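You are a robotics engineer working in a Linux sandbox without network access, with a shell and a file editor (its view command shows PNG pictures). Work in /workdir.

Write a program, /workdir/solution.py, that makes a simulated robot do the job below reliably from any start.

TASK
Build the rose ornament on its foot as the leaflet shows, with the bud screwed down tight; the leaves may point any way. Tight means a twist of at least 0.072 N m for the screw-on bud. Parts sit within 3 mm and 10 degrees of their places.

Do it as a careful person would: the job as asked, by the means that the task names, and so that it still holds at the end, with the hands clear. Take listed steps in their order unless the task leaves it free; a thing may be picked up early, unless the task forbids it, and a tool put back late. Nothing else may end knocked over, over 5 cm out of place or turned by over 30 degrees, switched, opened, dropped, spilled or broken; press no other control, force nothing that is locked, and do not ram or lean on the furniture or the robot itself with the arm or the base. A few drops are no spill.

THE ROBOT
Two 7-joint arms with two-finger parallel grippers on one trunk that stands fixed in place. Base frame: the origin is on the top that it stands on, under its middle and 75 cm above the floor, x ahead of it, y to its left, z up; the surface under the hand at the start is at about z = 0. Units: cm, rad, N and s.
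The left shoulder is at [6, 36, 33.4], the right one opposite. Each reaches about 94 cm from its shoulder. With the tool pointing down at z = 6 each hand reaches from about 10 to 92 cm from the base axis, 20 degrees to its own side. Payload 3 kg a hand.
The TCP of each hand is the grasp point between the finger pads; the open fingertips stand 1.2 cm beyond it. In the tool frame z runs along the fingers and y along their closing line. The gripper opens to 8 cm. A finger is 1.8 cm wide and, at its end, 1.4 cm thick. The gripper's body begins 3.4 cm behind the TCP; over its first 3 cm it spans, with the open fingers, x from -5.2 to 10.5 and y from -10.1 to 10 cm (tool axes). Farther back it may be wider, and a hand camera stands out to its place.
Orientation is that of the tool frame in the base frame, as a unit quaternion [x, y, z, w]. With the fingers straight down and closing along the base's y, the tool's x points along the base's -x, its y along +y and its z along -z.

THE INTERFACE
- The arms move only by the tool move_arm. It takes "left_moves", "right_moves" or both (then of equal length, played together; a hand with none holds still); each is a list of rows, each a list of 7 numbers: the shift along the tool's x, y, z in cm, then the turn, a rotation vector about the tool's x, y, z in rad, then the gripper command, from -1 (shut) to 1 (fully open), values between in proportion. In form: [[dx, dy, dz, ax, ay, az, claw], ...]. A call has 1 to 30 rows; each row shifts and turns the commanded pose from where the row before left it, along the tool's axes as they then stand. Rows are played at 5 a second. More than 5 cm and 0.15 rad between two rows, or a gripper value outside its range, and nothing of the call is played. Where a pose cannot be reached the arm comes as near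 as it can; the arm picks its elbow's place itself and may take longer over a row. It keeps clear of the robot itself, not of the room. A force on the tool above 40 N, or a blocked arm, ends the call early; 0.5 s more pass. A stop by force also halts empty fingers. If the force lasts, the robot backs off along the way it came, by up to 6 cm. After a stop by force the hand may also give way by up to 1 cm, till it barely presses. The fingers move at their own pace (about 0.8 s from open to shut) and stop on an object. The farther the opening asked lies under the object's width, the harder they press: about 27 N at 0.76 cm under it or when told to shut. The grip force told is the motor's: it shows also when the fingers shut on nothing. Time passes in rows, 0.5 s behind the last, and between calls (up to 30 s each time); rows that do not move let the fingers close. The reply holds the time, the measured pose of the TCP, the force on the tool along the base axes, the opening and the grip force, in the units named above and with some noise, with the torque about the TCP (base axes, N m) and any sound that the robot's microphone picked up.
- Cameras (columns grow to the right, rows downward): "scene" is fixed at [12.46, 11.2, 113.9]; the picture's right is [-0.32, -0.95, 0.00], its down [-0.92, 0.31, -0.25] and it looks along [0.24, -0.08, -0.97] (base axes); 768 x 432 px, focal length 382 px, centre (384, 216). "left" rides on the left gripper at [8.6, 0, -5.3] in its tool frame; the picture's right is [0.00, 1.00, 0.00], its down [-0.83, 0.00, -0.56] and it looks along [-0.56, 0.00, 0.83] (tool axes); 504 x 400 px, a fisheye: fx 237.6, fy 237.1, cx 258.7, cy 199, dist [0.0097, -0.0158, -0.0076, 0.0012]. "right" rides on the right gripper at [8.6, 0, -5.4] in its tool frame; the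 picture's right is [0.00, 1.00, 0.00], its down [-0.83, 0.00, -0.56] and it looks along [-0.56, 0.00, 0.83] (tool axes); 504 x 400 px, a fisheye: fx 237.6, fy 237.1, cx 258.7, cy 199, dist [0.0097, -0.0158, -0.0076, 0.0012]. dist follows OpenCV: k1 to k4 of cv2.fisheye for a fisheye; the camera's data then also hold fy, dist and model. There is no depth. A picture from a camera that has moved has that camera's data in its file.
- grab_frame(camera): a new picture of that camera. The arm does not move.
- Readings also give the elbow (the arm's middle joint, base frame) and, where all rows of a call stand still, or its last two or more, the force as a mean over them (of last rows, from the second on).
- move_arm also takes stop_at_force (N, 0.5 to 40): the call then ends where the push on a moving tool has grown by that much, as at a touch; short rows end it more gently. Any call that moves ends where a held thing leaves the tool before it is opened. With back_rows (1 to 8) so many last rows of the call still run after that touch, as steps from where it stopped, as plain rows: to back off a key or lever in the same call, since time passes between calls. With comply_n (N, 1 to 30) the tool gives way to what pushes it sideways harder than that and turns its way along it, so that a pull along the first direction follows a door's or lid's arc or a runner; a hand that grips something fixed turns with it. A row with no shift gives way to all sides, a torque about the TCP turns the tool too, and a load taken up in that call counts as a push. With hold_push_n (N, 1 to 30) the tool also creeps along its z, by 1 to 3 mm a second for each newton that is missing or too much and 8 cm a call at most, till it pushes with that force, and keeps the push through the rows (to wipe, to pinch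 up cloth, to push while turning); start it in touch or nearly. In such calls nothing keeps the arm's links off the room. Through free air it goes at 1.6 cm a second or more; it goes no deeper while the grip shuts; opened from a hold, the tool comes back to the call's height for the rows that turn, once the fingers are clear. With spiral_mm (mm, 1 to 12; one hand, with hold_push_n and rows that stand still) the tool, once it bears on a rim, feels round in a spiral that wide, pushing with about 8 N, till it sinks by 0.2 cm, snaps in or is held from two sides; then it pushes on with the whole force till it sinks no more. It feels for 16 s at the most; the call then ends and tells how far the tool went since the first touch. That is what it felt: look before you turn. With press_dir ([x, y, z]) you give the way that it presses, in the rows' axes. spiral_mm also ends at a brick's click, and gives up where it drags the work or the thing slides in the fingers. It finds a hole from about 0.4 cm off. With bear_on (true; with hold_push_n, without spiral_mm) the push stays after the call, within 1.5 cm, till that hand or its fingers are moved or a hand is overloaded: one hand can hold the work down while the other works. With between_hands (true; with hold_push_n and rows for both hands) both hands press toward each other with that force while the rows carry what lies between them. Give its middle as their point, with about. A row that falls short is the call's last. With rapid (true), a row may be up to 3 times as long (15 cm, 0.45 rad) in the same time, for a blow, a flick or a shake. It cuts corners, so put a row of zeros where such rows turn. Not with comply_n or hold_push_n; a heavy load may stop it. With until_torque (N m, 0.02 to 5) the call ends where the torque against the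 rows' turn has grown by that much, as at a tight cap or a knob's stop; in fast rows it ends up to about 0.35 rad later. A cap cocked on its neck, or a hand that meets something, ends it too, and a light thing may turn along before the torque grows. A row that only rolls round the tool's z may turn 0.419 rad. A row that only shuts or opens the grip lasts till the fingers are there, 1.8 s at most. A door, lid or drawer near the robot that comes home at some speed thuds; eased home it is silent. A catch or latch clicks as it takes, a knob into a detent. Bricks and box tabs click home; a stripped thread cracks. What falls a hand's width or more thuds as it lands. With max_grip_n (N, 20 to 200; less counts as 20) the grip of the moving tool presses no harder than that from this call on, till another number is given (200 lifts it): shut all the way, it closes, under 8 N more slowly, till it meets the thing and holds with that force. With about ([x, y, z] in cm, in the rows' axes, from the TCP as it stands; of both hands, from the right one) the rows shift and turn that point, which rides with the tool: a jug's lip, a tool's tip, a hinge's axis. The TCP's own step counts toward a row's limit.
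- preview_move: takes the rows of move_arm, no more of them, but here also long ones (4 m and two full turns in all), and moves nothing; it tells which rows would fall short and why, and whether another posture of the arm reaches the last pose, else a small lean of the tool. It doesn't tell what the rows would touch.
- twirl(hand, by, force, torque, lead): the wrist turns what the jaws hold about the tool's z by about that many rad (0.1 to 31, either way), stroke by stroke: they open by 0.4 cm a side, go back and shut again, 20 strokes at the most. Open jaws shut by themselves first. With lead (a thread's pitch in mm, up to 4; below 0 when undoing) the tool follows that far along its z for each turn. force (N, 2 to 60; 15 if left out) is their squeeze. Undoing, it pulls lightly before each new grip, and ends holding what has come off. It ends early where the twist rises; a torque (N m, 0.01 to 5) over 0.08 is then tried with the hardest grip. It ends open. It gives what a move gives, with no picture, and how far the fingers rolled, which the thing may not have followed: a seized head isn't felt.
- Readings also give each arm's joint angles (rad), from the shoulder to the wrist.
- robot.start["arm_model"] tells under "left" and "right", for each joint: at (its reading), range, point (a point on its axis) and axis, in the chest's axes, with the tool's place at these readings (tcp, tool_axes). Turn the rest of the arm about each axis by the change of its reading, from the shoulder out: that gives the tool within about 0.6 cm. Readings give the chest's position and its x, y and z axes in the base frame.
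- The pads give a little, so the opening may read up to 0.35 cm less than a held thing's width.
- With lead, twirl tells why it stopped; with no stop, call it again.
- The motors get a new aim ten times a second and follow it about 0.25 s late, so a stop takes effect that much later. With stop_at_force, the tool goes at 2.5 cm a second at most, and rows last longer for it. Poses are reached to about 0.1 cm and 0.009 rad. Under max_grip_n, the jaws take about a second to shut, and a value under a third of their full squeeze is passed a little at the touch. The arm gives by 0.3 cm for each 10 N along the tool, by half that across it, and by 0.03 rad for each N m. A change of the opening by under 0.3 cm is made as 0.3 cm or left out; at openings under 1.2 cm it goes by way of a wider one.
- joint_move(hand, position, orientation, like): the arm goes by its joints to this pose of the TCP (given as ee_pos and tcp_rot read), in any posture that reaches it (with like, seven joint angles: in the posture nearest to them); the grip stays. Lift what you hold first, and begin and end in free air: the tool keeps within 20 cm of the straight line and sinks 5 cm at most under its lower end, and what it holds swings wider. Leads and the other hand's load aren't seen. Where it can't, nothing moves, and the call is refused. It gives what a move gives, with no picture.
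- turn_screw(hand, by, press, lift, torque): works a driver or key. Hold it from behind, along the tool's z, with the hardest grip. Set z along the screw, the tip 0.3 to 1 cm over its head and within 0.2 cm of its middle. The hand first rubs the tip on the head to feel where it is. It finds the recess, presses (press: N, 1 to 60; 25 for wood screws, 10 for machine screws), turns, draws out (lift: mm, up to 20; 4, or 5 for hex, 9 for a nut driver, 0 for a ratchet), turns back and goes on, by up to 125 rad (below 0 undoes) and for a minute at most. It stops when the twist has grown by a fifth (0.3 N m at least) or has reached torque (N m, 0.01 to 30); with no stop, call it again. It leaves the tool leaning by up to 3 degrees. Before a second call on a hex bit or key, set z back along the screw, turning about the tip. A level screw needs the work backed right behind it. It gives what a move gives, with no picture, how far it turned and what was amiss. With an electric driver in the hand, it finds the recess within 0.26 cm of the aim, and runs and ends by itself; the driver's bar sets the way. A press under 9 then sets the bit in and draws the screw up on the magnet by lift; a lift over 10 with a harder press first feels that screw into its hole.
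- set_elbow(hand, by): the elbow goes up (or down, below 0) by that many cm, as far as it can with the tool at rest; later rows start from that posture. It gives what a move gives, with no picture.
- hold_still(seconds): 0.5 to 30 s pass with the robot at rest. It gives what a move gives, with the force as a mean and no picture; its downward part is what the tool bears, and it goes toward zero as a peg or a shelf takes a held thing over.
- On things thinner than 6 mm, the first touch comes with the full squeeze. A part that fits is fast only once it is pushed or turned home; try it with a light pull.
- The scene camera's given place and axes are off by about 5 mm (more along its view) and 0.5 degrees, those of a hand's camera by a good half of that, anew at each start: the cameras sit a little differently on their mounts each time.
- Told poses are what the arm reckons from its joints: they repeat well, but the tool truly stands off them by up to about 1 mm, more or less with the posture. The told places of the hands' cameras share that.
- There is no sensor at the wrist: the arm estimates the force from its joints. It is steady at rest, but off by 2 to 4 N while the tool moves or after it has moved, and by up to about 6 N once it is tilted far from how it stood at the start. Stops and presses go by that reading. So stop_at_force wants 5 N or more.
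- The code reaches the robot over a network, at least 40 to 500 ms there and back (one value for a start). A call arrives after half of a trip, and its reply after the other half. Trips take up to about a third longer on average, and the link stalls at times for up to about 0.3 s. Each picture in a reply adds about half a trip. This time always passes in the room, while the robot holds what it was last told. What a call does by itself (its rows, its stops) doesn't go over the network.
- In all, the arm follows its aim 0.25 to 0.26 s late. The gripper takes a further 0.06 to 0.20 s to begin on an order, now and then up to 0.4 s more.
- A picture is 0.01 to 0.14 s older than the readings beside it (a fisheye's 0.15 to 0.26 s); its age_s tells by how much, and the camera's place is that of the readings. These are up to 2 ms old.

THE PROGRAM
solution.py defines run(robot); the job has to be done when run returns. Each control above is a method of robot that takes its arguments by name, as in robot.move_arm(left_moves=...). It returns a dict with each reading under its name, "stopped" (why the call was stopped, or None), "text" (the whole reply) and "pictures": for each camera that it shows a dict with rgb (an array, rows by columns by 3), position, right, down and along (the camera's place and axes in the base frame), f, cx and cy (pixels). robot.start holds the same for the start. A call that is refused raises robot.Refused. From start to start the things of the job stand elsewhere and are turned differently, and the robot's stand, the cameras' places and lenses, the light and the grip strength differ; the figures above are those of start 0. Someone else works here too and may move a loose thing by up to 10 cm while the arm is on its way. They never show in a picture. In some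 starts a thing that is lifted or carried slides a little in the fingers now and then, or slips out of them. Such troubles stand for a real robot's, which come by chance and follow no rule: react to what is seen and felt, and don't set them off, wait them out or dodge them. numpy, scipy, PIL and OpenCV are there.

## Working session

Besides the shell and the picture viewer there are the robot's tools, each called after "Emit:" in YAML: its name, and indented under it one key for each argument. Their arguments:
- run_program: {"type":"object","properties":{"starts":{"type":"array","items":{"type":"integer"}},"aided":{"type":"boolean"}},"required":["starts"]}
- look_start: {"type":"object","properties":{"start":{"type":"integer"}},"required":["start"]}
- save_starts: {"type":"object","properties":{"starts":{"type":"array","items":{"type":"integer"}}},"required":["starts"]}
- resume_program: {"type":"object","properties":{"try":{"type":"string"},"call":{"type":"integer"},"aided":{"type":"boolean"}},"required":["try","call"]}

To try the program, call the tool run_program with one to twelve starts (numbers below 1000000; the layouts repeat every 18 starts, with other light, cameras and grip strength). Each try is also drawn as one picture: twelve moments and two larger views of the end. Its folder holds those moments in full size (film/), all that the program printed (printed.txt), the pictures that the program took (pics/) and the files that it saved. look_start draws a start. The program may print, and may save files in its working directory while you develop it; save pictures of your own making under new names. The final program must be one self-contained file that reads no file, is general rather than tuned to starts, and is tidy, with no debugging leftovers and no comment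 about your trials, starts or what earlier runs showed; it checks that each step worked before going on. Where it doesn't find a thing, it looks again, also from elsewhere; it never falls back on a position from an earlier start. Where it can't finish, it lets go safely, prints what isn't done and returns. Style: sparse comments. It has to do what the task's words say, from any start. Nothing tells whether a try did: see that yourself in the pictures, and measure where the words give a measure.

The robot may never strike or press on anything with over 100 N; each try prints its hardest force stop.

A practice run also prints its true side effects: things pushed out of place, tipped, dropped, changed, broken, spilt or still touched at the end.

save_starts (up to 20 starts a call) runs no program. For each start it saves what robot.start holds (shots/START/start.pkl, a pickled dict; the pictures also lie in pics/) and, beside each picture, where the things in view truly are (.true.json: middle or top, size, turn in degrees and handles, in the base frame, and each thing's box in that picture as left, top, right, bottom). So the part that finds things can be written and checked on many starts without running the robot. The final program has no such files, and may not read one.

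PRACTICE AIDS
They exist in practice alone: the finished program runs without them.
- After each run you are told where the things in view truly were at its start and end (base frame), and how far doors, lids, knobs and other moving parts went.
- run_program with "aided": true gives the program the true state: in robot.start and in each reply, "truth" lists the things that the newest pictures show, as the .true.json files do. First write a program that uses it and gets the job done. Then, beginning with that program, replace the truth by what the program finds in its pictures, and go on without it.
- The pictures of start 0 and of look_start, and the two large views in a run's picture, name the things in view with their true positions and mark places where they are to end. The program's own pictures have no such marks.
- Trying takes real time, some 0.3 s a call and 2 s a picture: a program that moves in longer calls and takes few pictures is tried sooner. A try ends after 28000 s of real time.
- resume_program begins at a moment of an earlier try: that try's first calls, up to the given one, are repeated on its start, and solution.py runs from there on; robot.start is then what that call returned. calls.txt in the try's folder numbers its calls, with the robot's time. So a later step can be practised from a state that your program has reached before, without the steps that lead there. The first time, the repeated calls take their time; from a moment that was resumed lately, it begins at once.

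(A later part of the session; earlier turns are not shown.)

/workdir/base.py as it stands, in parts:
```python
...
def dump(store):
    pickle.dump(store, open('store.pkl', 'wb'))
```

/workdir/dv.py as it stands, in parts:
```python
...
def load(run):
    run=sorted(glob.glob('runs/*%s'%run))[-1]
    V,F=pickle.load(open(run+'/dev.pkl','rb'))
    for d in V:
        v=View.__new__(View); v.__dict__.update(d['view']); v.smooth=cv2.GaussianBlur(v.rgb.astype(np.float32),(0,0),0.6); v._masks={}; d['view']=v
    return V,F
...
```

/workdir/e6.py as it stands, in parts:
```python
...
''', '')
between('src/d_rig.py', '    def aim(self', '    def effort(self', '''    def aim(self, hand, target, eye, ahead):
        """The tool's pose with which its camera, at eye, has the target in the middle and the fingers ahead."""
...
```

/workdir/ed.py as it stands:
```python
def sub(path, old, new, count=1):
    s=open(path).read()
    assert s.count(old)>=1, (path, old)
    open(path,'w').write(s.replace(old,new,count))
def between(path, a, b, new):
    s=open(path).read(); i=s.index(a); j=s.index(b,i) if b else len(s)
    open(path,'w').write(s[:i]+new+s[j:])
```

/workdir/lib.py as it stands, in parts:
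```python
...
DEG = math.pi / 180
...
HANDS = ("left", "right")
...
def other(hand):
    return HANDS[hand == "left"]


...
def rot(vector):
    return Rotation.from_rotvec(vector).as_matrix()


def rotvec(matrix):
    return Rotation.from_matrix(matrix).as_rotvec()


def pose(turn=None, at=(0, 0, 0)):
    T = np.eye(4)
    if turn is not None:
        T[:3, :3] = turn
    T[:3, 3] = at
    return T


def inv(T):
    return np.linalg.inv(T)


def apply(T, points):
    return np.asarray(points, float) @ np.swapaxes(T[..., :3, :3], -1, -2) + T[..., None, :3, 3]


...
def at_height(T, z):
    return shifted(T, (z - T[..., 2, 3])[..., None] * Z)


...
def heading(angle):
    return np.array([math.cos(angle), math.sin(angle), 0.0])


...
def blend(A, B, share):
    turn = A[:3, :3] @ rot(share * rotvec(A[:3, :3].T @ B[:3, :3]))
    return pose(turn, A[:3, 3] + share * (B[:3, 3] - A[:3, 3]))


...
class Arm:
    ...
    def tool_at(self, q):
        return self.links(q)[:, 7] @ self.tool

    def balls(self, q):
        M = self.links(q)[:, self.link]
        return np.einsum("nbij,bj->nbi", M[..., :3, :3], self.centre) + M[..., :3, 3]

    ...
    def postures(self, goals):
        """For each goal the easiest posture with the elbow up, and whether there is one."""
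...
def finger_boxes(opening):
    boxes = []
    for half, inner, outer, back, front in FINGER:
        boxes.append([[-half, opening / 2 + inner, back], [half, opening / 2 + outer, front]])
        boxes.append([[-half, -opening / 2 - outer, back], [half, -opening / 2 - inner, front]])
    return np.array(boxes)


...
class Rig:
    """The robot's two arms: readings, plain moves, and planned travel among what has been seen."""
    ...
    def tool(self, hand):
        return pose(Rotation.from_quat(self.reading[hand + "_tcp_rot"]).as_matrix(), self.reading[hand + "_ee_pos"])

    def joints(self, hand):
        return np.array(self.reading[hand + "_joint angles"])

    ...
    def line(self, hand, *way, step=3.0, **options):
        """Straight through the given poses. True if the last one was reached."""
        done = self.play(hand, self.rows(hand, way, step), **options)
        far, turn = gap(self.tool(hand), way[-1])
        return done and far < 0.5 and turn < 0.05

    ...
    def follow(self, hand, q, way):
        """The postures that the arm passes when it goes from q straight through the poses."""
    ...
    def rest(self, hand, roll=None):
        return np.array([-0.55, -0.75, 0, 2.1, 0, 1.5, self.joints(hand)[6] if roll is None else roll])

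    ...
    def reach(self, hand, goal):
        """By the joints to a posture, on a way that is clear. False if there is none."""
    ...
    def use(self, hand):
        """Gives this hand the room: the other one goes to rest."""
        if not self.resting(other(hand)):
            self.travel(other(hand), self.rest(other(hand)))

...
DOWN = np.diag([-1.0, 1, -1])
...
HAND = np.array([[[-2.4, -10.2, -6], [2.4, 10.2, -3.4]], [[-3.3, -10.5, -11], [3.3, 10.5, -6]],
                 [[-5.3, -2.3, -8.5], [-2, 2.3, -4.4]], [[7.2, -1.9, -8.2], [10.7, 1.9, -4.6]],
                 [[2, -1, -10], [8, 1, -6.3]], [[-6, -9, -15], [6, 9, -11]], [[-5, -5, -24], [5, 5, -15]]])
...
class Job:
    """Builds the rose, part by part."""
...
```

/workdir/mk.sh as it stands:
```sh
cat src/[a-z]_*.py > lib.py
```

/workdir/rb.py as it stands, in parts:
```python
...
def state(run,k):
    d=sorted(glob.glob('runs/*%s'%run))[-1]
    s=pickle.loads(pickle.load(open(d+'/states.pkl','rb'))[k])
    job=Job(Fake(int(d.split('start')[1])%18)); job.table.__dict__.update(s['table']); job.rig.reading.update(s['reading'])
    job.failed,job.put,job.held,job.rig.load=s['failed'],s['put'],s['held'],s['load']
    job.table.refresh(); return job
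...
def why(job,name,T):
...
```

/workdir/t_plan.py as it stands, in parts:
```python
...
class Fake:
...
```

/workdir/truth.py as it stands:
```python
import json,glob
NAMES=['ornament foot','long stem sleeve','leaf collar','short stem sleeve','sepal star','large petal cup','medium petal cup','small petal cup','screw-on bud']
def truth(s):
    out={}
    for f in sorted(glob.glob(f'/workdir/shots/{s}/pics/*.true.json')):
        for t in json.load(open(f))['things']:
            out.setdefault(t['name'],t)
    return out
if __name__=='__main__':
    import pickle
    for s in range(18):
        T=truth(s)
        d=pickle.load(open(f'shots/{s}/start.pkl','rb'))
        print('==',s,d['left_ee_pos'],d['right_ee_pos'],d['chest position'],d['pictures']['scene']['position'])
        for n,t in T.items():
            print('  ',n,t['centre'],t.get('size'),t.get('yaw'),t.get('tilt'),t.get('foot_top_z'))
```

```bash
cd /workdir && ./mk.sh && cat > t14.py <<'E'
from rb import *
import lib
cases=[('026_start55',2,['leaf collar','short sleeve']),('026_start59',2,['long sleeve']),('026_start61',5,['medium cup'])]
rests=[[-0.55,-0.75,0,2.1,0,1.5],[-0.1,-0.75,0,2.2,0,1.45],[0,-0.9,0,1.8,0,1.5],[0.15,-0.9,0,1.7,0,1.5]]
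for run,k,names in cases:
    job=state(run,k); rig=job.rig
    for R in rests:
        Rig.rest=lambda self,hand,roll=None,R=R: np.array(R+[0 if roll is None else roll])
        for h in HANDS: rig.reading[h+'_joint angles']=list(rig.rest(h,0))
        T=rig.arms['right'].tool_at(rig.rest('right'))[0]
        print('==',run,R,'tcp',T[:3,3],T[:3,2])
        for n in names:
            if n in job.table.loose: why(job,n,job.table.loose[n][0][1])
E
python3 t14.py; python3 -c "
from t_plan import *
j=Job(Fake(0))
for h in HANDS: a=j.rig.arms[h]; print(a.low,a.high)"
```

```text
== 026_start55 [-0.55, -0.75, 0, 2.1, 0, 1.5] tcp [ 35.44 -54.05  61.32] [ 0.25 -0.15 -0.96]
leaf collar [ 21.02 -31.78   0.9 ] [0. 0. 1.] {'parts': 3, 'flat': 8} 13 left
  left ik 13 follow 13 hover ok 0 low ok 0
     (1.65, 25) -1.2 -1.0 self 34.8 twin 3.3 twinbase 0.5 mast 16.7 table 13.7 obst 9.2(link 5 r4.5)
     (1.6, 25) -4.1 -3.2 self 34.4 twin 0.9 twinbase -2.4 mast 11.7 table 13.7 obst 5.9(link 5 r4.5)
  right ik 0 follow 0 hover ok 0 low ok 0
short sleeve [ 18.58 -43.39   1.13] [ 0.2  -0.04  0.98] {'clutter': 54, 'flat': 167, 'floor': 23, 'parts': 5} 3 left
  left ik 3 follow 3 hover ok 0 low ok 0
     (1.9, 50) -12.4 -9.2 self 37.5 twin -8.2 twinbase -9.9 mast 5.8 table 13.2 obst 3.4(link 7 r5.2)
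     (1.9, -25) -14.1 -6.7 self 37.8 twin -9.9 twinbase -4.5 mast 7.5 table 13.0 obst 3.5(link 7 r2.2)
  right ik 0 follow 0 hover ok 0 low ok 0
== 026_start55 [-0.1, -0.75, 0, 2.2, 0, 1.45] tcp [ 40.94 -39.51  56.98] [ 0.24 -0.02 -0.97]
leaf collar [ 21.02 -31.78   0.9 ] [0. 0. 1.] {'parts': 3, 'flat': 8} 13 left
  left ik 13 follow 13 hover ok 0 low ok 0
     (1.65, 25) -1.2 -1.0 self 34.8 twin 4.4 twinbase 0.5 mast 16.7 table 13.7 obst 9.2(link 5 r4.5)
     (1.7, 50) -4.0 -2.5 self 31.2 twin 0.2 twinbase 0.4 mast 5.0 table 13.4 obst 9.6(link 4 r6.2)
  right ik 0 follow 0 hover ok 0 low ok 0
short sleeve [ 18.58 -43.39   1.13] [ 0.2  -0.04  0.98] {'clutter': 54, 'flat': 167, 'floor': 23, 'parts': 5} 3 left
  left ik 3 follow 3 hover ok 0 low ok 0
     (1.9, -25) -11.3 -6.7 self 37.8 twin -7.1 twinbase -4.5 mast 7.5 table 13.0 obst 3.5(link 7 r2.2)
     (1.9, -25) -12.8 -6.4 self 37.9 twin -8.6 twinbase -5.5 mast 6.7 table 13.1 obst 3.5(link 7 r2.2)
  right ik 0 follow 0 hover ok 0 low ok 0
== 026_start55 [0, -0.9, 0, 1.8, 0, 1.5] tcp [ 31.79 -36.    80.53] [ 0.68  0.   -0.74]
leaf collar [ 21.02 -31.78   0.9 ] [0. 0. 1.] {'parts': 3, 'flat': 8} 13 left
  left ik 13 follow 13 hover ok 0 low ok 0
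     (1.65, 25) -1.2 -1.0 self 34.8 twin 4.8 twinbase 0.5 mast 16.7 table 13.7 obst 9.2(link 5 r4.5)
     (1.7, 50) -3.6 -2.5 self 31.2 twin 0.6 twinbase 0.4 mast 5.0 table 13.4 obst 9.6(link 4 r6.2)
  right ik 0 follow 0 hover ok 0 low ok 0
short sleeve [ 18.58 -43.39   1.13] [ 0.2  -0.04  0.98] {'clutter': 54, 'flat': 167, 'floor': 23, 'parts': 5} 3 left
  left ik 3 follow 3 hover ok 0 low ok 0
     (1.9, -25) -10.6 -6.7 self 37.8 twin -6.4 twinbase -4.5 mast 7.5 table 13.0 obst 3.5(link 7 r2.2)
     (1.9, -25) -12.2 -6.4 self 37.9 twin -8.0 twinbase -5.5 mast 6.7 table 13.1 obst 3.5(link 7 r2.2)
  right ik 0 follow 0 hover ok 0 low ok 0
== 026_start55 [0.15, -0.9, 0, 1.7, 0, 1.5] tcp [ 29.2  -32.49  84.96] [ 0.74  0.11 -0.67]
leaf collar [ 21.02 -31.78   0.9 ] [0. 0. 1.] {'parts': 3, 'flat': 8} 13 left
  left ik 13 follow 13 hover ok 0 low ok 0
     (1.65, 25) -1.2 -1.0 self 34.8 twin 5.5 twinbase 0.5 mast 16.7 table 13.7 obst 9.2(link 5 r4.5)
     (1.7, 50) -3.0 -2.5 self 31.2 twin 1.2 twinbase 0.4 mast 5.0 table 13.4 obst 9.6(link 4 r6.2)
  right ik 0 follow 0 hover ok 0 low ok 0
short sleeve [ 18.58 -43.39   1.13] [ 0.2  -0.04  0.98] {'clutter': 54, 'flat': 167, 'floor': 23, 'parts': 5} 3 left
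  left ik 3 follow 3 hover ok 0 low ok 0
     (1.9, -25) -9.6 -6.7 self 37.8 twin -5.4 twinbase -4.5 mast 7.5 table 13.0 obst 3.5(link 7 r2.2)
     (1.9, -25) -11.2 -6.4 self 37.9 twin -7.0 twinbase -5.5 mast 6.7 table 13.1 obst 3.5(link 7 r2.2)
  right ik 0 follow 0 hover ok 0 low ok 0
== 026_start59 [-0.55, -0.75, 0, 2.1, 0, 1.5] tcp [ 35.44 -54.05  61.32] [ 0.25 -0.15 -0.96]
long sleeve [18.05 38.89  0.9 ] [-0.  0.  1.] {'parts': 13, 'clutter': 5, 'flat': 162, 'floor': 18} 54 left
  left ik 0 follow 0 hover ok 0 low ok 0
  right ik 40 follow 39 hover ok 0 low ok 0
     (3.0, 25) -3.6 -2.0 self 37.8 twin 0.6 twinbase -1.4 mast 9.2 table 13.7 obst 8.9(link 7 r2.2)
     (3.0, 25) -4.1 -3.3 self 38.4 twin 2.4 twinbase -2.4 mast 9.0 table 13.7 obst 7.9(link 3 r6.5)
== 026_start59 [-0.1, -0.75, 0, 2.2, 0, 1.45] tcp [ 40.94 -39.51  56.98] [ 0.24 -0.02 -0.97]
long sleeve [18.05 38.89  0.9 ] [-0.  0.  1.] {'parts': 13, 'clutter': 5, 'flat': 162, 'floor': 18} 54 left
  left ik 0 follow 0 hover ok 0 low ok 0
  right ik 40 follow 39 hover ok 0 low ok 0
     (3.0, 25) -3.1 -2.0 self 37.8 twin 3.2 twinbase -1.4 mast 9.2 table 13.7 obst 8.9(link 7 r2.2)
     (3.0, 25) -4.1 -3.3 self 38.4 twin 3.8 twinbase -2.4 mast 9.0 table 13.7 obst 7.9(link 3 r6.5)
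== 026_start59 [0, -0.9, 0, 1.8, 0, 1.5] tcp [ 31.79 -36.    80.53] [ 0.68  0.   -0.74]
long sleeve [18.05 38.89  0.9 ] [-0.  0.  1.] {'parts': 13, 'clutter': 5, 'flat': 162, 'floor': 18} 54 left
  left ik 0 follow 0 hover ok 0 low ok 0
  right ik 40 follow 39 hover ok 0 low ok 0
     (3.0, 25) -3.1 -2.0 self 37.8 twin 3.8 twinbase -1.4 mast 9.2 table 13.7 obst 8.9(link 7 r2.2)
     (3.0, 25) -4.1 -3.3 self 38.4 twin 3.6 twinbase -2.4 mast 9.0 table 13.7 obst 7.9(link 3 r6.5)
== 026_start59 [0.15, -0.9, 0, 1.7, 0, 1.5] tcp [ 29.2  -32.5   84.96] [ 0.74  0.11 -0.67]
long sleeve [18.05 38.89  0.9 ] [-0.  0.  1.] {'parts': 13, 'clutter': 5, 'flat': 162, 'floor': 18} 54 left
  left ik 0 follow 0 hover ok 0 low ok 0
  right ik 40 follow 39 hover ok 0 low ok 0
     (3.0, 25) -3.1 -2.0 self 37.8 twin 3.1 twinbase -1.4 mast 9.2 table 13.7 obst 8.9(link 7 r2.2)
     (3.0, 25) -4.1 -3.3 self 38.4 twin 3.0 twinbase -2.4 mast 9.0 table 13.7 obst 7.9(link 3 r6.5)
== 026_start61 [-0.55, -0.75, 0, 2.1, 0, 1.5] tcp [ 35.45 -54.04  61.32] [ 0.25 -0.15 -0.96]
medium cup [ 23.99 -37.77   0.9 ] [0. 0. 1.] {'clutter': 16} 14 left
  left ik 13 follow 13 hover ok 0 low ok 0
     (-1, 0) -1.0 -0.1 self 37.7 twin 3.2 twinbase 6.5 mast 13.3 table 12.2 obst 3.3(link 7 r4.0)
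     (1, 0) -1.0 -0.3 self 37.7 twin 3.2 twinbase 6.5 mast 12.9 table 12.2 obst 3.3(link 7 r4.0)
  right ik 1 follow 0 hover ok 0 low ok 0
== 026_start61 [-0.1, -0.75, 0, 2.2, 0, 1.45] tcp [ 40.95 -39.5   56.98] [ 0.24 -0.02 -0.97]
medium cup [ 23.99 -37.77   0.9 ] [0. 0. 1.] {'clutter': 16} 14 left
  left ik 13 follow 13 hover ok 2 low ok 4
     (-1, 0) 1.7 2.0 self 37.7 twin 5.9 twinbase 6.5 mast 13.3 table 12.2 obst 3.3(link 7 r4.0)
     (1, 0) 1.7 1.9 self 37.7 twin 5.9 twinbase 6.5 mast 12.9 table 12.2 obst 3.3(link 7 r4.0)
  right ik 1 follow 0 hover ok 0 low ok 0
== 026_start61 [0, -0.9, 0, 1.8, 0, 1.5] tcp [ 31.8  -35.99  80.53] [ 0.68 -0.   -0.74]
medium cup [ 23.99 -37.77   0.9 ] [0. 0. 1.] {'clutter': 16} 14 left
  left ik 13 follow 13 hover ok 2 low ok 4
     (-1, 0) 2.4 2.7 self 37.7 twin 6.6 twinbase 6.5 mast 13.3 table 12.2 obst 3.3(link 7 r4.0)
     (1, 0) 2.4 2.5 self 37.7 twin 6.6 twinbase 6.5 mast 12.9 table 12.2 obst 3.3(link 7 r4.0)
  right ik 1 follow 0 hover ok 0 low ok 0
== 026_start61 [0.15, -0.9, 0, 1.7, 0, 1.5] tcp [ 29.21 -32.48  84.96] [ 0.74  0.11 -0.67]
medium cup [ 23.99 -37.77   0.9 ] [0. 0. 1.] {'clutter': 16} 14 left
  left ik 13 follow 13 hover ok 2 low ok 5
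     (-1, 0) 3.3 3.7 self 37.7 twin 7.6 twinbase 6.5 mast 13.3 table 12.2 obst 3.3(link 7 r4.0)
     (1, 0) 3.3 3.5 self 37.7 twin 7.6 twinbase 6.5 mast 12.9 table 12.2 obst 3.3(link 7 r4.0)
  right ik 1 follow 0 hover ok 0 low ok 0
[-2.86 -1.73 -2.86  0.1  -2.86 -0.58 -3.65] [2.86 1.73 2.86 3.04 2.86 3.12 2.08]
[-2.86 -1.73 -2.86  0.1  -2.86 -0.58 -3.65] [2.86 1.73 2.86 3.04 2.86 3.12 2.08]
```

```bash
cd /workdir && cat x_base.py; ls runs; cat runs/008*/log.txt 2>/dev/null | head -80; cat runs/008*/printed.txt | head -80
```

```text
import pickle, sys
TRUE = {'ornament foot':'foot','long stem sleeve':'long sleeve','leaf collar':'leaf collar','short stem sleeve':'short sleeve','sepal star':'sepal star','large petal cup':'large cup','medium petal cup':'medium cup','small petal cup':'small cup','screw-on bud':'bud'}
DOWN = np.diag([-1., 1, -1])
np.set_printoptions(precision=2, suppress=True, linewidth=200)
class Exp:
    def __init__(s, robot):
        sys.stdout = open('log.txt', 'w', buffering=1)
        class Shim:
            start = robot.start if len(robot.start['pictures']) > 2 else pickle.load(open('/workdir/shots/0/start.pkl', 'rb'))
        s.robot, s.rig, s.S, s.t = robot, Rig(Shim), [], {}
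        s.rig.robot = robot
        s.rig.reading = robot.hold_still(seconds=0.5)
        s.rig.claw = {h: float(np.clip(s.rig.opening(h) / 4 - 1, -1, 1)) for h in HANDS}
        import sys as _s; _s.path.insert(0, '/workdir')
        from truth import truth
        s.note(truth(0).values())
        s.note(robot.start.get('truth'))
        m = {'left': np.array([-0.122, -0.133, -0.912, -0.0029, 0.0081, -0.004]), 'right': np.array([0.028, 0.043, 0.299, -0.001, 0, -0.002])}
        s.rig.mount = {h: pose(rot(m[h][3:]), m[h][:3]) for h in HANDS}
        col = lambda x, y, r, h: [[x + a, y + b, z] for a in np.arange(-r, r + .1) for b in np.arange(-r, r + .1) for z in np.arange(0, h + .1) if a * a + b * b <= r * r]
        s.rig.obstacles = cKDTree(col(48, -34.5, 3, 18) + col(25, -57, 12, 10) + col(51, -61, 9, 28) + col(21.7, -1.9, 1, 18) + [[57 + z * 0.73, y, z] for y in range(-3, 40) for z in range(27)])
    def note(s, truth):
        for t in truth or []:
            if t['name'] in TRUE:
                s.t[TRUE[t['name']]] = t
    def snap(s, hand, tag):
        s.rig.reading = s.robot.hold_still(seconds=0.5)
        r = s.robot.grab_frame(camera=hand)
        v = s.rig._view(hand, r)
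        s.S.append(dict(tag=tag, hand=hand, pic=dict(r['pictures'][hand]), tool=v.tool, opening=v.opening, q=s.rig.joints(hand), truth=r.get('truth')))
        s.note(r.get('truth'))
        pickle.dump(s.S, open('store.pkl', 'wb'))
        return v
    def true_pose(s, name):
        t = s.t[name]; sh = SHAPES[name]
        R = rot((t['yaw'] + 18 * (sh.fold == 5)) * DEG * Z)
        c = np.array(t['centre'], float) + rot(t['yaw'] * DEG * Z) @ Y * {'sepal star': 0.38}.get(name, 0)
        return pose(R, [c[0], c[1], t['foot_top_z'][0]])
    def say(s, tag, hand, name=None):
        r = s.rig.reading
        t = s.t.get(name, {})
        print(' ', tag, np.array(r[hand + '_ee_pos']), 'F', r[hand + '_wrist_force'], 'M', r[hand + '_moment'], 'w', r[hand + '_grip_width'], r[hand + '_gripper_force'], r['stopped'], [t.get(k) for k in ('centre', 'yaw', 'tilt', 'foot_top_z')], 't', r['clock'], r.get('sound'))
    def best(s, hand, sets):
        arm = s.rig.arms[hand]
        sets = np.array(sets)
        q, ok = arm.postures(sets[:, 0])
        passed, good = s.rig.follow(hand, q, [sets[:, i] for i in range(1, sets.shape[1]) for _ in range(2)])
        cost = np.where(ok & good, arm.strain(q) + arm.strain(passed[:, -1]), np.inf)
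        cost += 100 * (np.minimum(s.rig.clearance(hand, q) - 0.5, s.rig.clearance(hand, passed[:, -1], True)) < 0.5)
        return q, cost
def pinch(name, t=0.99, lean=None):
    p, n = wall(WALLS[name], 0.88)
    a = {'large cup': 31, 'medium cup': 22, 'small cup': 12}[name] * DEG
    z = np.array([-math.sin(a), 0, -math.cos(a)])
    ph = FIFTH / 2 * (name == 'medium cup')
    return [pose(rot((ph + k * FIFTH) * Z)) @ pose(frame(z, sgn * X), np.array([p[0], 0, p[1]]) - 0.7 * z) for k in range(5) for sgn in (1, -1)]
002_start0
003_start0
004_start0
005_start0
006_start19
006_start20
006_start21
006_start22
006_start23
006_start24
006_start25
006_start26
006_start27
006_start28
006_start29
006_start30
007_start0
008_start0
009_start0
010_start0
011_start0
012_start0
013_start0
014_start0
015_start0
016_start0
017_start0
018_start0
019_start36
019_start52
020_start36
020_start52
021_start36
022_start36
023_start54
023_start57
024_start54
024_start57
025_start57
026_start55
026_start56
026_start57
026_start58
026_start59
026_start61
right ok  0.03 [' 31.3 b21/10', ' 13.4 b21/6', ' 14.8 b14/10'] 
right ok  0.05 [' 32.4 b21/10', '  4.8 b29/6', ' 14.2 b14/10'] 
right ok  0.02 [' 38.4 b21/11', '  6.0 b29/2', ' 10.5 b14/7'] 
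right NO  no way there; nothing moved [' 37.0 b21/11', '  3.4 b29/2', '  9.3 b14/8'] every row is in reach
right ok  0.03 [' 31.5 b21/10', '  5.7 b25/6', ' 14.8 b14/11'] 
right NO  no way there; nothing moved [' 37.1 b21/11', '  1.5 b22/6', '  5.7 b14/8'] every row is in reach
right ok  0.02 [' 36.2 b21/11', '  5.6 b29/2', ' 10.3 b14/9'] 
right NO  no way there; nothing moved [' 38.0 b21/11', '  1.3 b28/3', '  8.4 b14/8'] every row is in reach
right ok  0.10 [' 28.7 b21/8', '  6.8 b32/1', ' 14.7 b21/3'] 
right ok  0.03 [' 33.2 b21/10', '  2.3 b22/6', ' 10.7 b14/10'] 
right NO  no way there; nothing moved [' 37.8 b21/11', '  2.5 b21/6', '  8.9 b14/8'] every row is in reach
right ok  0.01 [' 38.1 b21/11', '  6.2 b29/2', ' 10.9 b14/8'] 
right ok  0.03 [' 34.7 b21/11', '  6.8 b28/6', ' 14.8 b14/10'] 
right ok  0.02 [' 36.6 b21/11', '  4.8 b25/3', ' 13.9 b14/9'] 
right NO  no way there; nothing moved [' 36.0 b22/11', '  1.5 b28/1', '  6.3 b14/8'] right hand would fall short: row 1 (row 1: the arm would meet the robot's body; short by 1.2 cm and 0.0 rad; no clear posture reaches the last pose fr
right NO  no way there; nothing moved [' 38.4 b21/11', '  5.3 b21/6', '  5.0 b14/6'] every row is in reach
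right ok  0.04 [' 30.8 b21/10', ' 13.7 b28/6', ' 16.6 b14/11'] 
right NO  no way there; nothing moved [' 37.2 b21/11', '  3.4 b21/6', '  9.1 b14/9'] every row is in reach
right ok  0.03 [' 30.3 b21/9', '  4.6 b23/6', ' 11.9 b29/3'] 
right ok  0.02 [' 38.5 b21/11', '  5.8 b28/3', '  9.3 b14/7'] 
right ok  0.02 [' 37.7 b21/11', '  6.4 b29/1', '  9.9 b14/8'] 
right ok  0.03 [' 33.4 b21/10', ' 10.9 b28/6', ' 14.8 b14/10'] 
right ok  0.11 [' 28.6 b21/8', ' 16.5 b25/6', ' 22.3 b21/3'] 
right NO  no way there; nothing moved [' 36.2 b21/11', '  1.7 b29/6', ' 12.0 b14/10'] right hand would fall short: row 1 (row 1: the arm would meet the robot's body; short by 1.4 cm and 0.0 rad; no clear posture reaches the last pose fr
right ok  0.08 [' 34.8 b21/11', '  4.6 b25/2', ' 16.6 b14/9'] 
right ok  0.00 [' 35.6 b21/11', '  6.3 b25/3', ' 13.6 b14/10'] 
right ok  0.05 [' 35.4 b21/11', '  8.5 b28/2', ' 12.1 b14/9'] 
right ok  0.08 [' 38.4 b21/11', '  4.7 b32/1', ' 11.2 b14/6'] 
right ok  0.02 [' 38.5 b21/11', ' 11.3 b28/3', ' 13.5 b14/7'] 
right NO  no way there; nothing moved [' 33.1 b21/10', '  2.7 b29/3', ' 10.6 b14/10'] every row is in reach
right ok  0.04 [' 26.4 b22/6', '  6.0 b21/6', '  3.7 b18/6'] 
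right ok  0.01 [' 29.7 b21/9', '  4.7 b23/6', ' 12.8 b22/6'] 
right ok  0.01 [' 30.1 b21/9', '  5.0 b22/6', ' 12.6 b21/4'] 
right ok  0.01 [' 34.3 b21/11', '  4.9 b22/6', ' 11.6 b14/10'] 
right NO  no way there; nothing moved [' 36.2 b21/11', '  5.2 b28/3', ' 11.9 b14/9'] every row is in reach
right NO  no way there; nothing moved [' 38.2 b21/11', '  1.9 b25/3', ' 16.2 b14/8'] every row is in reach
right ok  0.14 [' 31.4 b22/11', ' 11.3 b25/6', ' 20.3 b14/10'] 
right NO  no way there; nothing moved [' 35.5 b21/11', '  3.0 b23/6', ' 11.8 b14/10'] every row is in reach
right ok  0.00 [' 36.9 b21/11', '  2.9 b31/2', ' 12.4 b14/9'] 
right ok  0.06 [' 34.2 b21/11', '  4.3 b28/2', ' 11.8 b14/10'] 
right ok  0.01 [' 32.9 b22/10', '  9.3 b31/1', ' 12.8 b19/5'] 
right NO  no way there; nothing moved [' 35.6 b21/11', '  4.9 b21/6', ' 12.5 b14/9'] every row is in reach
right ok  0.02 [' 31.7 b21/10', '  5.5 b23/6', ' 14.7 b14/11'] 
right NO  no way there; nothing moved [' 35.9 b21/11', '  2.6 b28/3', ' 11.7 b14/10'] every row is in reach
left ok  0.05 ['  5.2 b29/3', ' 39.0 b20/8', ' 24.7 b12/12'] 
left ok  0.00 ['  5.4 b31/2', ' 49.3 b12/14', ' 26.5 b12/12'] 
left ok  0.08 [' 12.8 b31/2', ' 24.9 b20/8', ' 18.8 b28/1'] 
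left ok  0.05 [' 14.0 b29/3', ' 20.4 b22/8', ' 14.0 b20/5'] 
left ok  0.15 [' 10.1 b29/3', ' 19.0 b22/8', '  7.5 b20/5'] 
left ok  0.15 [' 15.9 b29/3', ' 16.9 b22/8', ' 10.8 b20/5'] 
left ok  0.08 [' 11.8 b33/2', ' 16.3 b22/8', '  6.4 b20/5'] 
left ok  0.07 ['  2.2 b22/8', ' 44.0 b21/8', ' 28.2 b12/12'] 
left ok  0.01 ['  2.1 b22/8', ' 39.1 b25/8', ' 19.8 b29/2'] 
left ok  0.02 [' 12.4 b31/0', ' 51.7 b12/14', ' 27.9 b9/7'] 
left ok  0.10 ['  8.4 b29/2', ' 23.7 b22/8', ' 13.2 b20/5'] 
left ok  0.10 ['  4.4 b33/0', ' 48.0 b19/8', ' 28.0 b9/7'] 
left ok  0.07 ['  7.4 b29/2', ' 42.0 b20/8', ' 25.9 b12/11'] 
left ok  0.01 ['  4.7 b31/2', ' 31.6 b22/8', ' 17.5 b20/5'] 
left ok  0.03 ['  9.6 b33/1', ' 45.9 b19/8', ' 27.9 b9/7'] 
left ok  0.14 ['  7.9 b25/2', ' 42.5 b22/8', ' 26.3 b12/11'] 
left ok  0.06 ['  7.0 b29/2', ' 29.7 b20/8', ' 14.4 b25/2'] 
left ok  0.01 ['  1.3 b22/6', ' 35.2 b21/8', ' 18.0 b12/12'] 
left ok  0.07 [' 10.8 b29/3', ' 20.0 b22/8', '  9.9 b20/5'] 
left ok  0.08 ['  8.9 b28/3', ' 31.0 b22/8', ' 18.8 b20/4'] 
left ok  0.16 [' 11.5 b28/1', ' 21.2 b22/8', ' 11.9 b20/4'] 
left ok  0.09 ['  6.3 b33/0', ' 31.6 b22/8', ' 17.1 b20/4'] 
left ok  0.11 [' 12.1 b33/0', ' 26.4 b20/8', ' 14.2 b25/1'] 
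left ok  0.02 [' 14.9 b33/1', ' 28.1 b20/8', ' 17.9 b29/2'] 
left ok  0.04 [' 10.3 b31/1', ' 37.5 b20/8', ' 25.2 b12/11'] 
left ok  0.05 [' 11.0 b28/3', ' 19.7 b22/8', '  9.7 b20/6'] 
left ok  0.05 [' 16.5 b33/1', ' 26.7 b20/8', ' 18.6 b28/2'] 
left ok  0.05 ['  7.0 b31/1', ' 34.2 b20/8', ' 22.0 b20/4'] 
left ok  0.02 [' 13.8 b33/1', ' 32.5 b20/8', ' 22.6 b29/1'] 
left NO  no way there; nothing moved ['  3.4 b33/2', ' 48.5 b19/8', ' 25.0 b12/12'] left hand would fall short: row 1 (row 1: the arm would meet the robot's body; short by 0.6 cm and 0.0 rad; no clear posture reaches the last pose fro
left ok  0.02 [' 12.1 b33/1', ' 26.7 b20/8', ' 15.6 b20/4'] 
left ok  0.01 ['  3.9 b29/3', ' 48.0 b12/14', ' 23.0 b11/10'] 
left ok  0.02 [' 10.9 b28/3', ' 21.7 b22/8', ' 10.1 b29/2'] 
left ok  0.01 ['  5.5 b31/1', ' 42.4 b20/8', ' 26.3 b12/11'] 
```

View /workdir/shots/1/pics/000_scene.png

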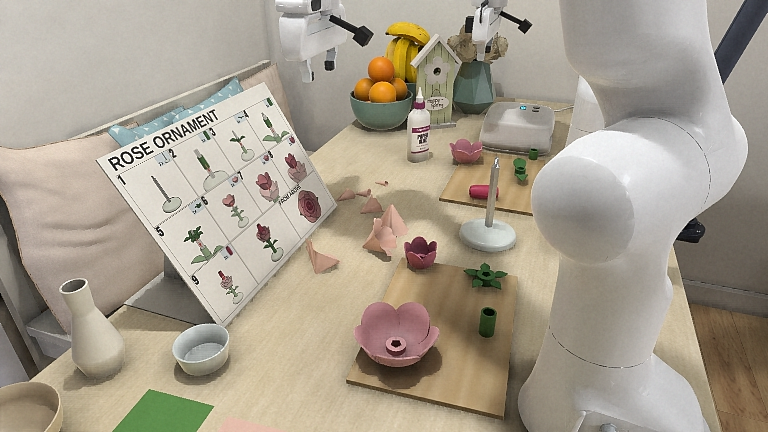

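```bash
cd /workdir && python3 - <<'E'
from ed import *
sub('src/d_rig.py','np.array([-0.55, -0.75, 0, 2.1, 0, 1.5, self','np.array([0.0, -0.9, 0, 1.8, 0, 1.5, self')
E
./mk.sh; cat > x_prev.py <<'E'

import sys, pickle
def run(robot):
    sys.stdout = open('log.txt', 'w', buffering=1)
    job = Job(robot); rig = job.rig
    for hand in HANDS: rig.line(hand, at_height(rig.tool(hand), 42))
    rng = np.random.default_rng(1); D = []
    def rows(here, way):
        out = []
        for g in way:
            d = inv(here) @ g; out.append([float(v) for v in (*d[:3, 3], *rotvec(d[:3, :3]), 1.0)]); here = g
        return out
    for hand, base in (('left', -36), ('right', -36)):
        rig.use(hand)
        for yaw in (0, 90, 180, 270):
            T0 = pose(rot(yaw * DEG * Z) @ DOWN, (40, -30, 34))
            q, f = rig.arms[hand].postures([T0])
            if not f[0] or not rig.reach(hand, q[0]): print('no', hand, yaw); continue
            for i in range(130 if hand == 'left' else 40):
                az = rng.uniform(-50, 70) * DEG; z = rng.uniform(1.5, 8)
                tilt = rng.uniform(0, 55) * DEG; ta = az + rng.normal(0, 60) * DEG
                if hand == 'right': tilt = rng.uniform(30, 70) * DEG; ta = az + rng.normal(0, 25) * DEG
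                R = rot(tilt * np.cross(Z, heading(ta))) @ rot(rng.uniform(-50, 50) * DEG * Z) @ T0[:3, :3]
                way = [pose(R, np.array([6, base, z]) + r * heading(az)) for r in np.arange(30, 7, -1.0)]
                try: text = robot.preview_move(**{hand + '_moves': rows(rig.tool(hand), way)})['text']
                except robot.Refused as e: text = 'REFUSED %s' % e
                D.append((hand, rig.joints(hand), rig.joints(other(hand)), np.array(way), text))
                if i < 4: print(hand, yaw, text)
            pickle.dump(D, open('prev.pkl', 'wb'))
E
cat lib.py x_prev.py > solution.py
```

```text
(no output)
```

Emit:
run_program:
  starts: [0]
  aided: true

```text
start 0: the program ran to its end; ended at 126 s after 701 calls; force stops 0; side effects: none; picture: runs/027_start0/film.png
truly, at the start (base frame, cm): ornament foot middle [21.7, -1.9, 8.7], turned 71.0 degrees; long stem sleeve middle [20.0, 24.7, 2.9], turned -90.0 degrees; leaf collar middle [35.8, -14.5, 1.9], turned 8.0 degrees; short stem sleeve middle [31.1, -22.7, 2.2], turned -177.0 degrees; sepal star middle [22.1, 13.6, 1.7], turned -12.0 degrees; large petal cup middle [35.8, 38.7, 3.2], turned -127.0 degrees; medium petal cup middle [35.7, -36.6, 3.1], turned -112.0 degrees; small petal cup middle [33.4, 17.1, 2.9], turned -123.0 degrees; screw-on bud middle [21.5, -15.1, 2.5], turned 1.0 degrees; glue nozzle middle [48.0, -34.5, 16.9], turned to 120.0 degrees (shut 0.0, open 120.0); glue bottle collar middle [48.0, -34.5, 15.0], turned -128.0 degrees; bird house ornament middle [50.9, -60.7, 13.8], turned -144.0 degrees; glue bottle middle [48.0, -34.5, 7.8], turned -128.0 degrees; oval sign middle [50.0, -59.5, 9.1], turned -144.0 degrees; orange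 middle [64.7, -52.6, 10.6], turned -41.0 degrees; orange middle [67.4, -59.1, 16.4], turned -90.0 degrees
truly, at the end (base frame, cm): ornament foot middle [21.7, -1.9, 8.7], turned 71.0 degrees; long stem sleeve middle [20.0, 24.7, 2.9], turned -90.0 degrees; leaf collar middle [35.8, -14.5, 1.9], turned 8.0 degrees; short stem sleeve middle [31.1, -22.7, 2.2], turned -177.0 degrees; sepal star middle [22.1, 13.6, 1.7], turned -12.0 degrees; large petal cup middle [35.8, 38.7, 3.2], turned -127.0 degrees; medium petal cup middle [35.7, -36.6, 3.1], turned -112.0 degrees; small petal cup middle [33.4, 17.1, 2.9], turned -123.0 degrees; screw-on bud middle [21.5, -15.1, 2.5], turned 1.0 degrees; glue nozzle middle [48.0, -34.5, 16.9], turned to 120.0 degrees (shut 0.0, open 120.0); glue bottle collar middle [48.0, -34.5, 15.0], turned -128.0 degrees; glue bottle middle [48.0, -34.5, 7.8], turned -128.0 degrees; parts board middle [26.8, -27.7, 0.5], turned -93.0 degrees; paper bud middle [52.0, -16.9, 0.4], its own corners [[50.4, -15.8, 0.5], [50.2, -17.2, 0.5], [53.5, -17.5, 0.2], [53.6, -17.1, 0.2]], 100% lying open; bird house ornament middle [50.9, -60.7, 13.8], turned -144.0 degrees; thirty second key middle [20.7, -55.9, 9.9], slid to -0.0 (shut 0.0, open 0.2)
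truly, parts that move: glue nozzle turns from 0 (shut) to 120 (open) degrees: 120 at the start, 120 to 120 on the way, 120 at the end; thirty second key slides from 0 (shut) to 2 (open) mm: -0 at the start, -0 to -0 on the way, -0 at the end
```

```bash
cd /workdir && cut -c1-700 runs/027_start0/log.txt | head -30
```

```text
left 0 left hand would fall short: row 12, 13, 14, 15, 16, 17, 18, 19, 20, 21, 22, 23 (row 12: the arm would meet the other arm; short by 0.6 cm and 0.0 rad; no clear posture reaches the last pose from here)
left 0 left hand would fall short: row 17, 18, 19, 20, 21, 22, 23 (row 17: the arm would meet the robot's body; short by 0.8 cm and 0.0 rad; no clear posture reaches the last pose from here)
left 0 left hand would fall short: row 15, 16, 17, 18, 19, 20, 21, 22, 23 (row 15: the arm would meet the robot's body; short by 1.3 cm and 0.0 rad; no clear posture reaches the last pose from here)
left 0 left hand would fall short: row 1, 2, 3, 4, 5, 6, 7, 8, 9, 10, 11, 14, 15, 16, 17, 18, 19, 20, 21, 22, 23 (row 1: the arm is stretched; short by 9.0 cm and 0.157 rad; no clear posture reaches the last pose from here)
left 90 left hand would fall short: row 1, 2, 3, 4, 5, 6, 13, 15, 16, 17, 18, 19, 20, 21, 22, 23 (row 1: the arm is stretched; short by 7.7 cm and 0.122 rad; no clear posture reaches the last pose from here)
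left 90 left hand would fall short: row 1, 2, 3, 4, 5, 6, 15, 16, 17, 18, 19, 20, 21, 22, 23 (row 1: the arm is stretched; short by 11.1 cm and 0.244 rad; no clear posture reaches the last pose from here)
left 90 left hand would fall short: row 12, 13, 14, 15, 16, 17, 18, 19, 20, 21, 22, 23 (row 12: the arm would meet the robot's body; short by 0.5 cm and 0.0 rad; no clear posture reaches the last pose from here)
left 90 left hand would fall short: row 1, 2, 3, 4, 5, 6, 7, 8, 9, 10, 11, 12, 13, 14, 15, 16, 17, 18, 19, 20, 21, 22, 23 (row 1: the arm is stretched; short by 23.2 cm and 0.646 rad; no clear posture reaches the last pose from here)
left 180 left hand would fall short: row 16, 17, 18, 19, 20, 21, 22, 23 (row 16: the arm would meet the other arm; short by 1.1 cm and 0.0 rad; no clear posture reaches the last pose from here)
left 180 left hand would fall short: row 1, 2, 3, 4, 5, 6, 7, 8, 9, 10, 11, 12, 13, 14, 15, 16, 17, 18, 19, 20, 21, 22, 23 (row 1: the arm is stretched; short by 16.2 cm and 0.332 rad; no clear posture reaches the last pose from here)
left 180 left hand would fall short: row 16, 17, 18, 19, 20, 21, 22, 23 (row 16: the arm would meet the other arm; short by 0.7 cm and 0.0 rad; no clear posture reaches the last pose from here)
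left 180 left hand would fall short: row 15, 16, 17, 18, 19, 20, 21, 22, 23 (row 15: the arm would meet the robot's body; short by 1.0 cm and 0.0 rad; no clear posture reaches the last pose from here)
left 270 left hand would fall short: row 19, 20, 21, 22, 23 (row 19: the arm would meet the robot's body; short by 0.8 cm and 0.0 rad; no clear posture reaches the last pose from here)
left 270 left hand would fall short: row 1, 2, 3, 4, 5, 6, 7, 8, 9, 10, 11, 12, 13, 14, 15, 16, 17, 18, 19, 20, 21, 22, 23 (row 1: the arm is stretched; short by 23.9 cm and 0.576 rad; no clear posture reaches the last pose from here)
left 270 left hand would fall short: row 12, 13, 14, 15, 16, 17, 18, 19, 20, 21, 22, 23 (row 12: the arm would meet the robot's body; short by 0.6 cm and 0.0 rad; no clear posture reaches the last pose from here)
left 270 left hand would fall short: row 16, 17, 18, 19, 20, 21, 22, 23 (row 16: the arm would meet the robot's body; short by 0.8 cm and 0.0 rad; no clear posture reaches the last pose from here)
right 0 right hand would fall short: row 17, 18, 19, 20, 21, 22, 23 (row 17: joint 4 at its end (1 is at the shoulder); short by 1.1 cm and 0.0 rad; no clear posture reaches the last pose from here)
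right 0 right hand would fall short: row 21, 22, 23 (row 21: the arm would meet the robot's body; short by 1.0 cm and 0.0 rad; no clear posture reaches the last pose from here)
right 0 right hand would fall short: row 18, 19, 20, 21, 22, 23 (row 18: the arm would meet the robot's body; short by 0.9 cm and 0.0 rad; no clear posture reaches the last pose from here)
right 0 right hand would fall short: row 17, 18, 19, 20, 21, 22, 23 (row 17: the arm would meet the robot's body; short by 0.9 cm and 0.0 rad; no clear posture reaches the last pose from here)
right 90 right hand would fall short: row 17, 18, 19, 20, 21, 22, 23 (row 17: the arm would meet the robot's body; short by 1.2 cm and 0.0 rad; no clear posture reaches the last pose from here)
right 90 right hand would fall short: row 19, 20, 21, 22, 23 (row 19: the arm would meet the robot's body; short by 0.5 cm and 0.0 rad; no clear posture reaches the last pose from here)
right 90 right hand would fall short: row 16, 17, 18, 19, 20, 21, 22, 23 (row 16: joint 4 at its end (1 is at the shoulder); short by 1.2 cm and 0.0 rad; no clear posture reaches the last pose from here)
right 90 right hand would fall short: row 20, 21, 22, 23 (row 20: the arm would meet the robot's body; short by 1.0 cm and 0.0 rad; no clear posture reaches the last pose from here)
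right 180 right hand would fall short: row 19, 20, 21, 22, 23 (row 19: joint 4 at its end (1 is at the shoulder); short by 0.6 cm and 0.0 rad; no clear posture reaches the last pose from here)
right 180 right hand would fall short: row 20, 21, 22, 23 (row 20: the arm would meet the robot's body; short by 0.8 cm and 0.0 rad; no clear posture reaches the last pose from here)
right 180 right hand would fall short: row 17, 18, 19, 20, 21, 22, 23 (row 17: the arm would meet the robot's body; short by 1.0 cm and 0.0 rad; no clear posture reaches the last pose from here)
right 180 right hand would fall short: row 14, 15, 16, 17, 18, 19, 20, 21, 22, 23 (row 14: joint 4 at its end (1 is at the shoulder); short by 0.9 cm and 0.0 rad; no clear posture reaches the last pose from here)
right 270 right hand would fall short: row 19, 20, 21, 22, 23 (row 19: the arm would meet the robot's body; short by 0.5 cm and 0.0 rad; no clear posture reaches the last pose from here)
right 270 right hand would fall short: row 1, 2, 3, 4, 5, 6, 7, 8, 9, 10, 11, 12, 13, 14, 15, 19, 20, 21, 22, 23 (row 1: the arm would meet the robot's body; short by 3.0 cm and 0.052 rad; no clear posture reaches the last pose from here)
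```

```bash
cd /workdir && cat > t15.py <<'E'
from t_plan import *
import re
job=Job(Fake(0)); rig=job.rig
D=pickle.load(open('runs/027_start0/prev.pkl','rb'))
B=[]
for hand,q0,qo,way,text in D:
    m=re.match(r'.*row ([\d, ]+) \(row (\d+): ([^;]*); short by ([\d.]+) cm',text)
    if not m: continue
    k=int(m[2])-1
    if k<3: continue
    T=blend(way[k],way[k-1],float(m[4])) if float(m[4])<=1 else blend(way[k-1],way[k-2],min(1,float(m[4])-1))
    arm=rig.arms[hand]
    path=[blend(arm.tool_at(q0)[0],way[0],s)[None] for s in np.linspace(0.1,1,10)]+[w[None] for w in way[1:k-1]]+[T[None]]
    passed,good=rig.follow(hand,q0[None],path)
    B.append((hand,m[3],T,passed[0,-1],good[0],qo))
pickle.dump(B,open('bound.pkl','wb'))
print(Counter((b[0],b[1],bool(b[4])) for b in B))
for want in ('left','right'):
  rows=[]
  for hand,why,T,q,good,qo in B:
    if hand!=want or 'meet' not in why or not good: continue
    arm=rig.arms[hand]; b=arm.balls(q)[0]; tw=rig.arms['right']; tb=tw.balls(qo if hand=='left' else q)[0]
    sel=np.flatnonzero(arm.link>=(2 if hand=='left' else 6)); ts=np.flatnonzero(tw.link<=(9 if hand=='left' else 2))
    G=np.linalg.norm(b[sel,None]-tb[ts],axis=-1)-arm.radius[sel,None]-tw.radius[ts]
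    i,j=np.unravel_index(G.argmin(),G.shape)
    rows.append((sel[i],ts[j],G.min(),why[-4:]))
  for key in sorted({r[:2] for r in rows}):
    g=sorted(r[2] for r in rows if r[:2]==key); print(want,key,len(g),np.array(g)[np.linspace(0,len(g)-1,min(len(g),6)).astype(int)],Counter(r[3] for r in rows if r[:2]==key))
E
python3 t15.py
```

```text
Counter({('left', "the arm would meet the robot's body", True): 219, ('right', "the arm would meet the robot's body", True): 109, ('left', "the arm would meet the robot's body", False): 47, ('right', "the arm would meet the robot's body", False): 27, ('left', 'the arm would meet the other arm', True): 24, ('right', 'joint 4 at its end (1 is at the shoulder)', False): 16, ('left', 'the arm would meet the other arm', False): 2, ('left', 'the arm is stretched', True): 1, ('right', 'joint 4, 7 at its end (1 is at the shoulder)', False): 1})
left (np.int64(20), np.int64(3)) 21 [-5.26 -2.9  -2.19 -1.13 -0.61  1.82] Counter({'body': 12, ' arm': 9})
left (np.int64(20), np.int64(4)) 17 [-5.29 -3.14 -1.89 -0.41 -0.06  0.54] Counter({'body': 14, ' arm': 3})
left (np.int64(20), np.int64(8)) 11 [-2.21 -1.14  0.46  0.71  1.21  1.6 ] Counter({'body': 7, ' arm': 4})
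left (np.int64(22), np.int64(2)) 1 [-0.84] Counter({'body': 1})
left (np.int64(22), np.int64(3)) 1 [-3.29] Counter({'body': 1})
left (np.int64(22), np.int64(4)) 1 [-0.65] Counter({'body': 1})
left (np.int64(22), np.int64(8)) 4 [-0.98 -0.78 -0.02  0.33] Counter({' arm': 2, 'body': 2})
left (np.int64(25), np.int64(0)) 8 [-0.97 -0.82 -0.14  0.01  0.02  0.24] Counter({'body': 8})
left (np.int64(25), np.int64(1)) 42 [-0.37  0.26  0.53  0.66  0.8   1.5 ] Counter({'body': 40, ' arm': 2})
left (np.int64(25), np.int64(2)) 8 [0.03 0.94 1.04 1.21 1.27 1.6 ] Counter({'body': 8})
left (np.int64(27), np.int64(1)) 1 [2.49] Counter({'body': 1})
left (np.int64(28), np.int64(0)) 6 [-0.15  0.09  0.16  0.2   0.28  0.7 ] Counter({'body': 6})
left (np.int64(28), np.int64(1)) 26 [-0.16  0.37  0.63  0.83  0.96  1.64] Counter({'body': 25, ' arm': 1})
left (np.int64(28), np.int64(2)) 13 [0.6  0.83 1.03 1.15 1.38 1.61] Counter({'body': 12, ' arm': 1})
left (np.int64(29), np.int64(0)) 10 [-0.82 -0.49  0.29  0.37  0.42  0.7 ] Counter({'body': 10})
left (np.int64(29), np.int64(1)) 26 [-0.61  0.18  0.28  0.57  0.76  1.32] Counter({'body': 26})
left (np.int64(29), np.int64(2)) 4 [-3.18 -0.6  -0.26  0.34] Counter({'body': 3, ' arm': 1})
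left (np.int64(31), np.int64(0)) 18 [-0.28  0.31  0.56  0.92  1.11  1.7 ] Counter({'body': 18})
left (np.int64(31), np.int64(1)) 3 [1.39 1.53 1.62] Counter({'body': 3})
left (np.int64(32), np.int64(0)) 5 [-0.24  0.13  0.67  1.76  2.16] Counter({'body': 5})
left (np.int64(33), np.int64(0)) 16 [-0.35 -0.    0.14  0.54  1.12  1.37] Counter({'body': 15, ' arm': 1})
left (np.int64(33), np.int64(1)) 1 [1.46] Counter({'body': 1})
right (np.int64(25), np.int64(2)) 1 [0.97] Counter({'body': 1})
right (np.int64(28), np.int64(1)) 2 [0.87 0.98] Counter({'body': 2})
right (np.int64(29), np.int64(0)) 1 [-0.28] Counter({'body': 1})
right (np.int64(29), np.int64(1)) 3 [-1.11 -0.26  0.14] Counter({'body': 3})
right (np.int64(29), np.int64(2)) 4 [-1.19 -0.77 -0.65  0.18] Counter({'body': 4})
right (np.int64(31), np.int64(0)) 31 [-1.99 -0.35  0.09  0.46  0.67  0.91] Counter({'body': 31})
right (np.int64(31), np.int64(1)) 8 [0.89 0.95 1.   1.38 1.39 1.66] Counter({'body': 8})
right (np.int64(32), np.int64(0)) 10 [-0.76 -0.75 -0.29 -0.19  0.04  0.44] Counter({'body': 10})
right (np.int64(33), np.int64(0)) 43 [-0.68  0.02  0.14  0.48  0.78  1.49] Counter({'body': 43})
right (np.int64(33), np.int64(1)) 6 [0.76 0.8  1.26 1.37 1.48 1.49] Counter({'body': 6})
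```

```bash
cd /workdir && cat > t16.py <<'E'
from t_plan import *
from PIL import Image
B=[b for b in pickle.load(open('bound.pkl','rb')) if 'meet' in b[1]]
boxes=np.concatenate([finger_boxes(8),HAND])
pts=[];lab=[]
for i,(lo,hi) in enumerate(boxes):
    g=np.stack(np.meshgrid(*[np.linspace(a,b,5) for a,b in zip(lo,hi)],indexing='ij'),-1).reshape(-1,3)
    if i<13: pts.append(g); lab+=[i]*len(g)
pts=np.concatenate(pts); lab=np.array(lab)
im=np.full((700,1400,3),255,np.uint8)
col=lambda l:(255,0,0) if l<8 else (0,0,255) if l<10 else (0,160,0) if l==11 else (0,0,0)
for b in B:
    p=apply(b[2],pts)-[6,-36,0]; r=np.hypot(p[:,0],p[:,1]); i=r.argmin()
    cv2.circle(im,(int(r[i]*35),int(690-p[i,2]*35)),3,col(lab[i]),-1)
    cv2.circle(im,(int(700+p[i,0]*25),int(350-p[i,1]*25)),3,col(lab[i]),-1 if p[i,2]<7 else 1)
for k in range(0,20,1): cv2.line(im,(k*35,690),(k*35,680 if k%5 else 0),(200,200,200)); cv2.line(im,(0,690-k*35),(10 if k%5 else 690,690-k*35),(200,200,200))
cv2.circle(im,(700,350),250,(200,200,200))
Image.fromarray(im).save('m0.png')
E
python3 t16.py
```

```text
(no output)
```

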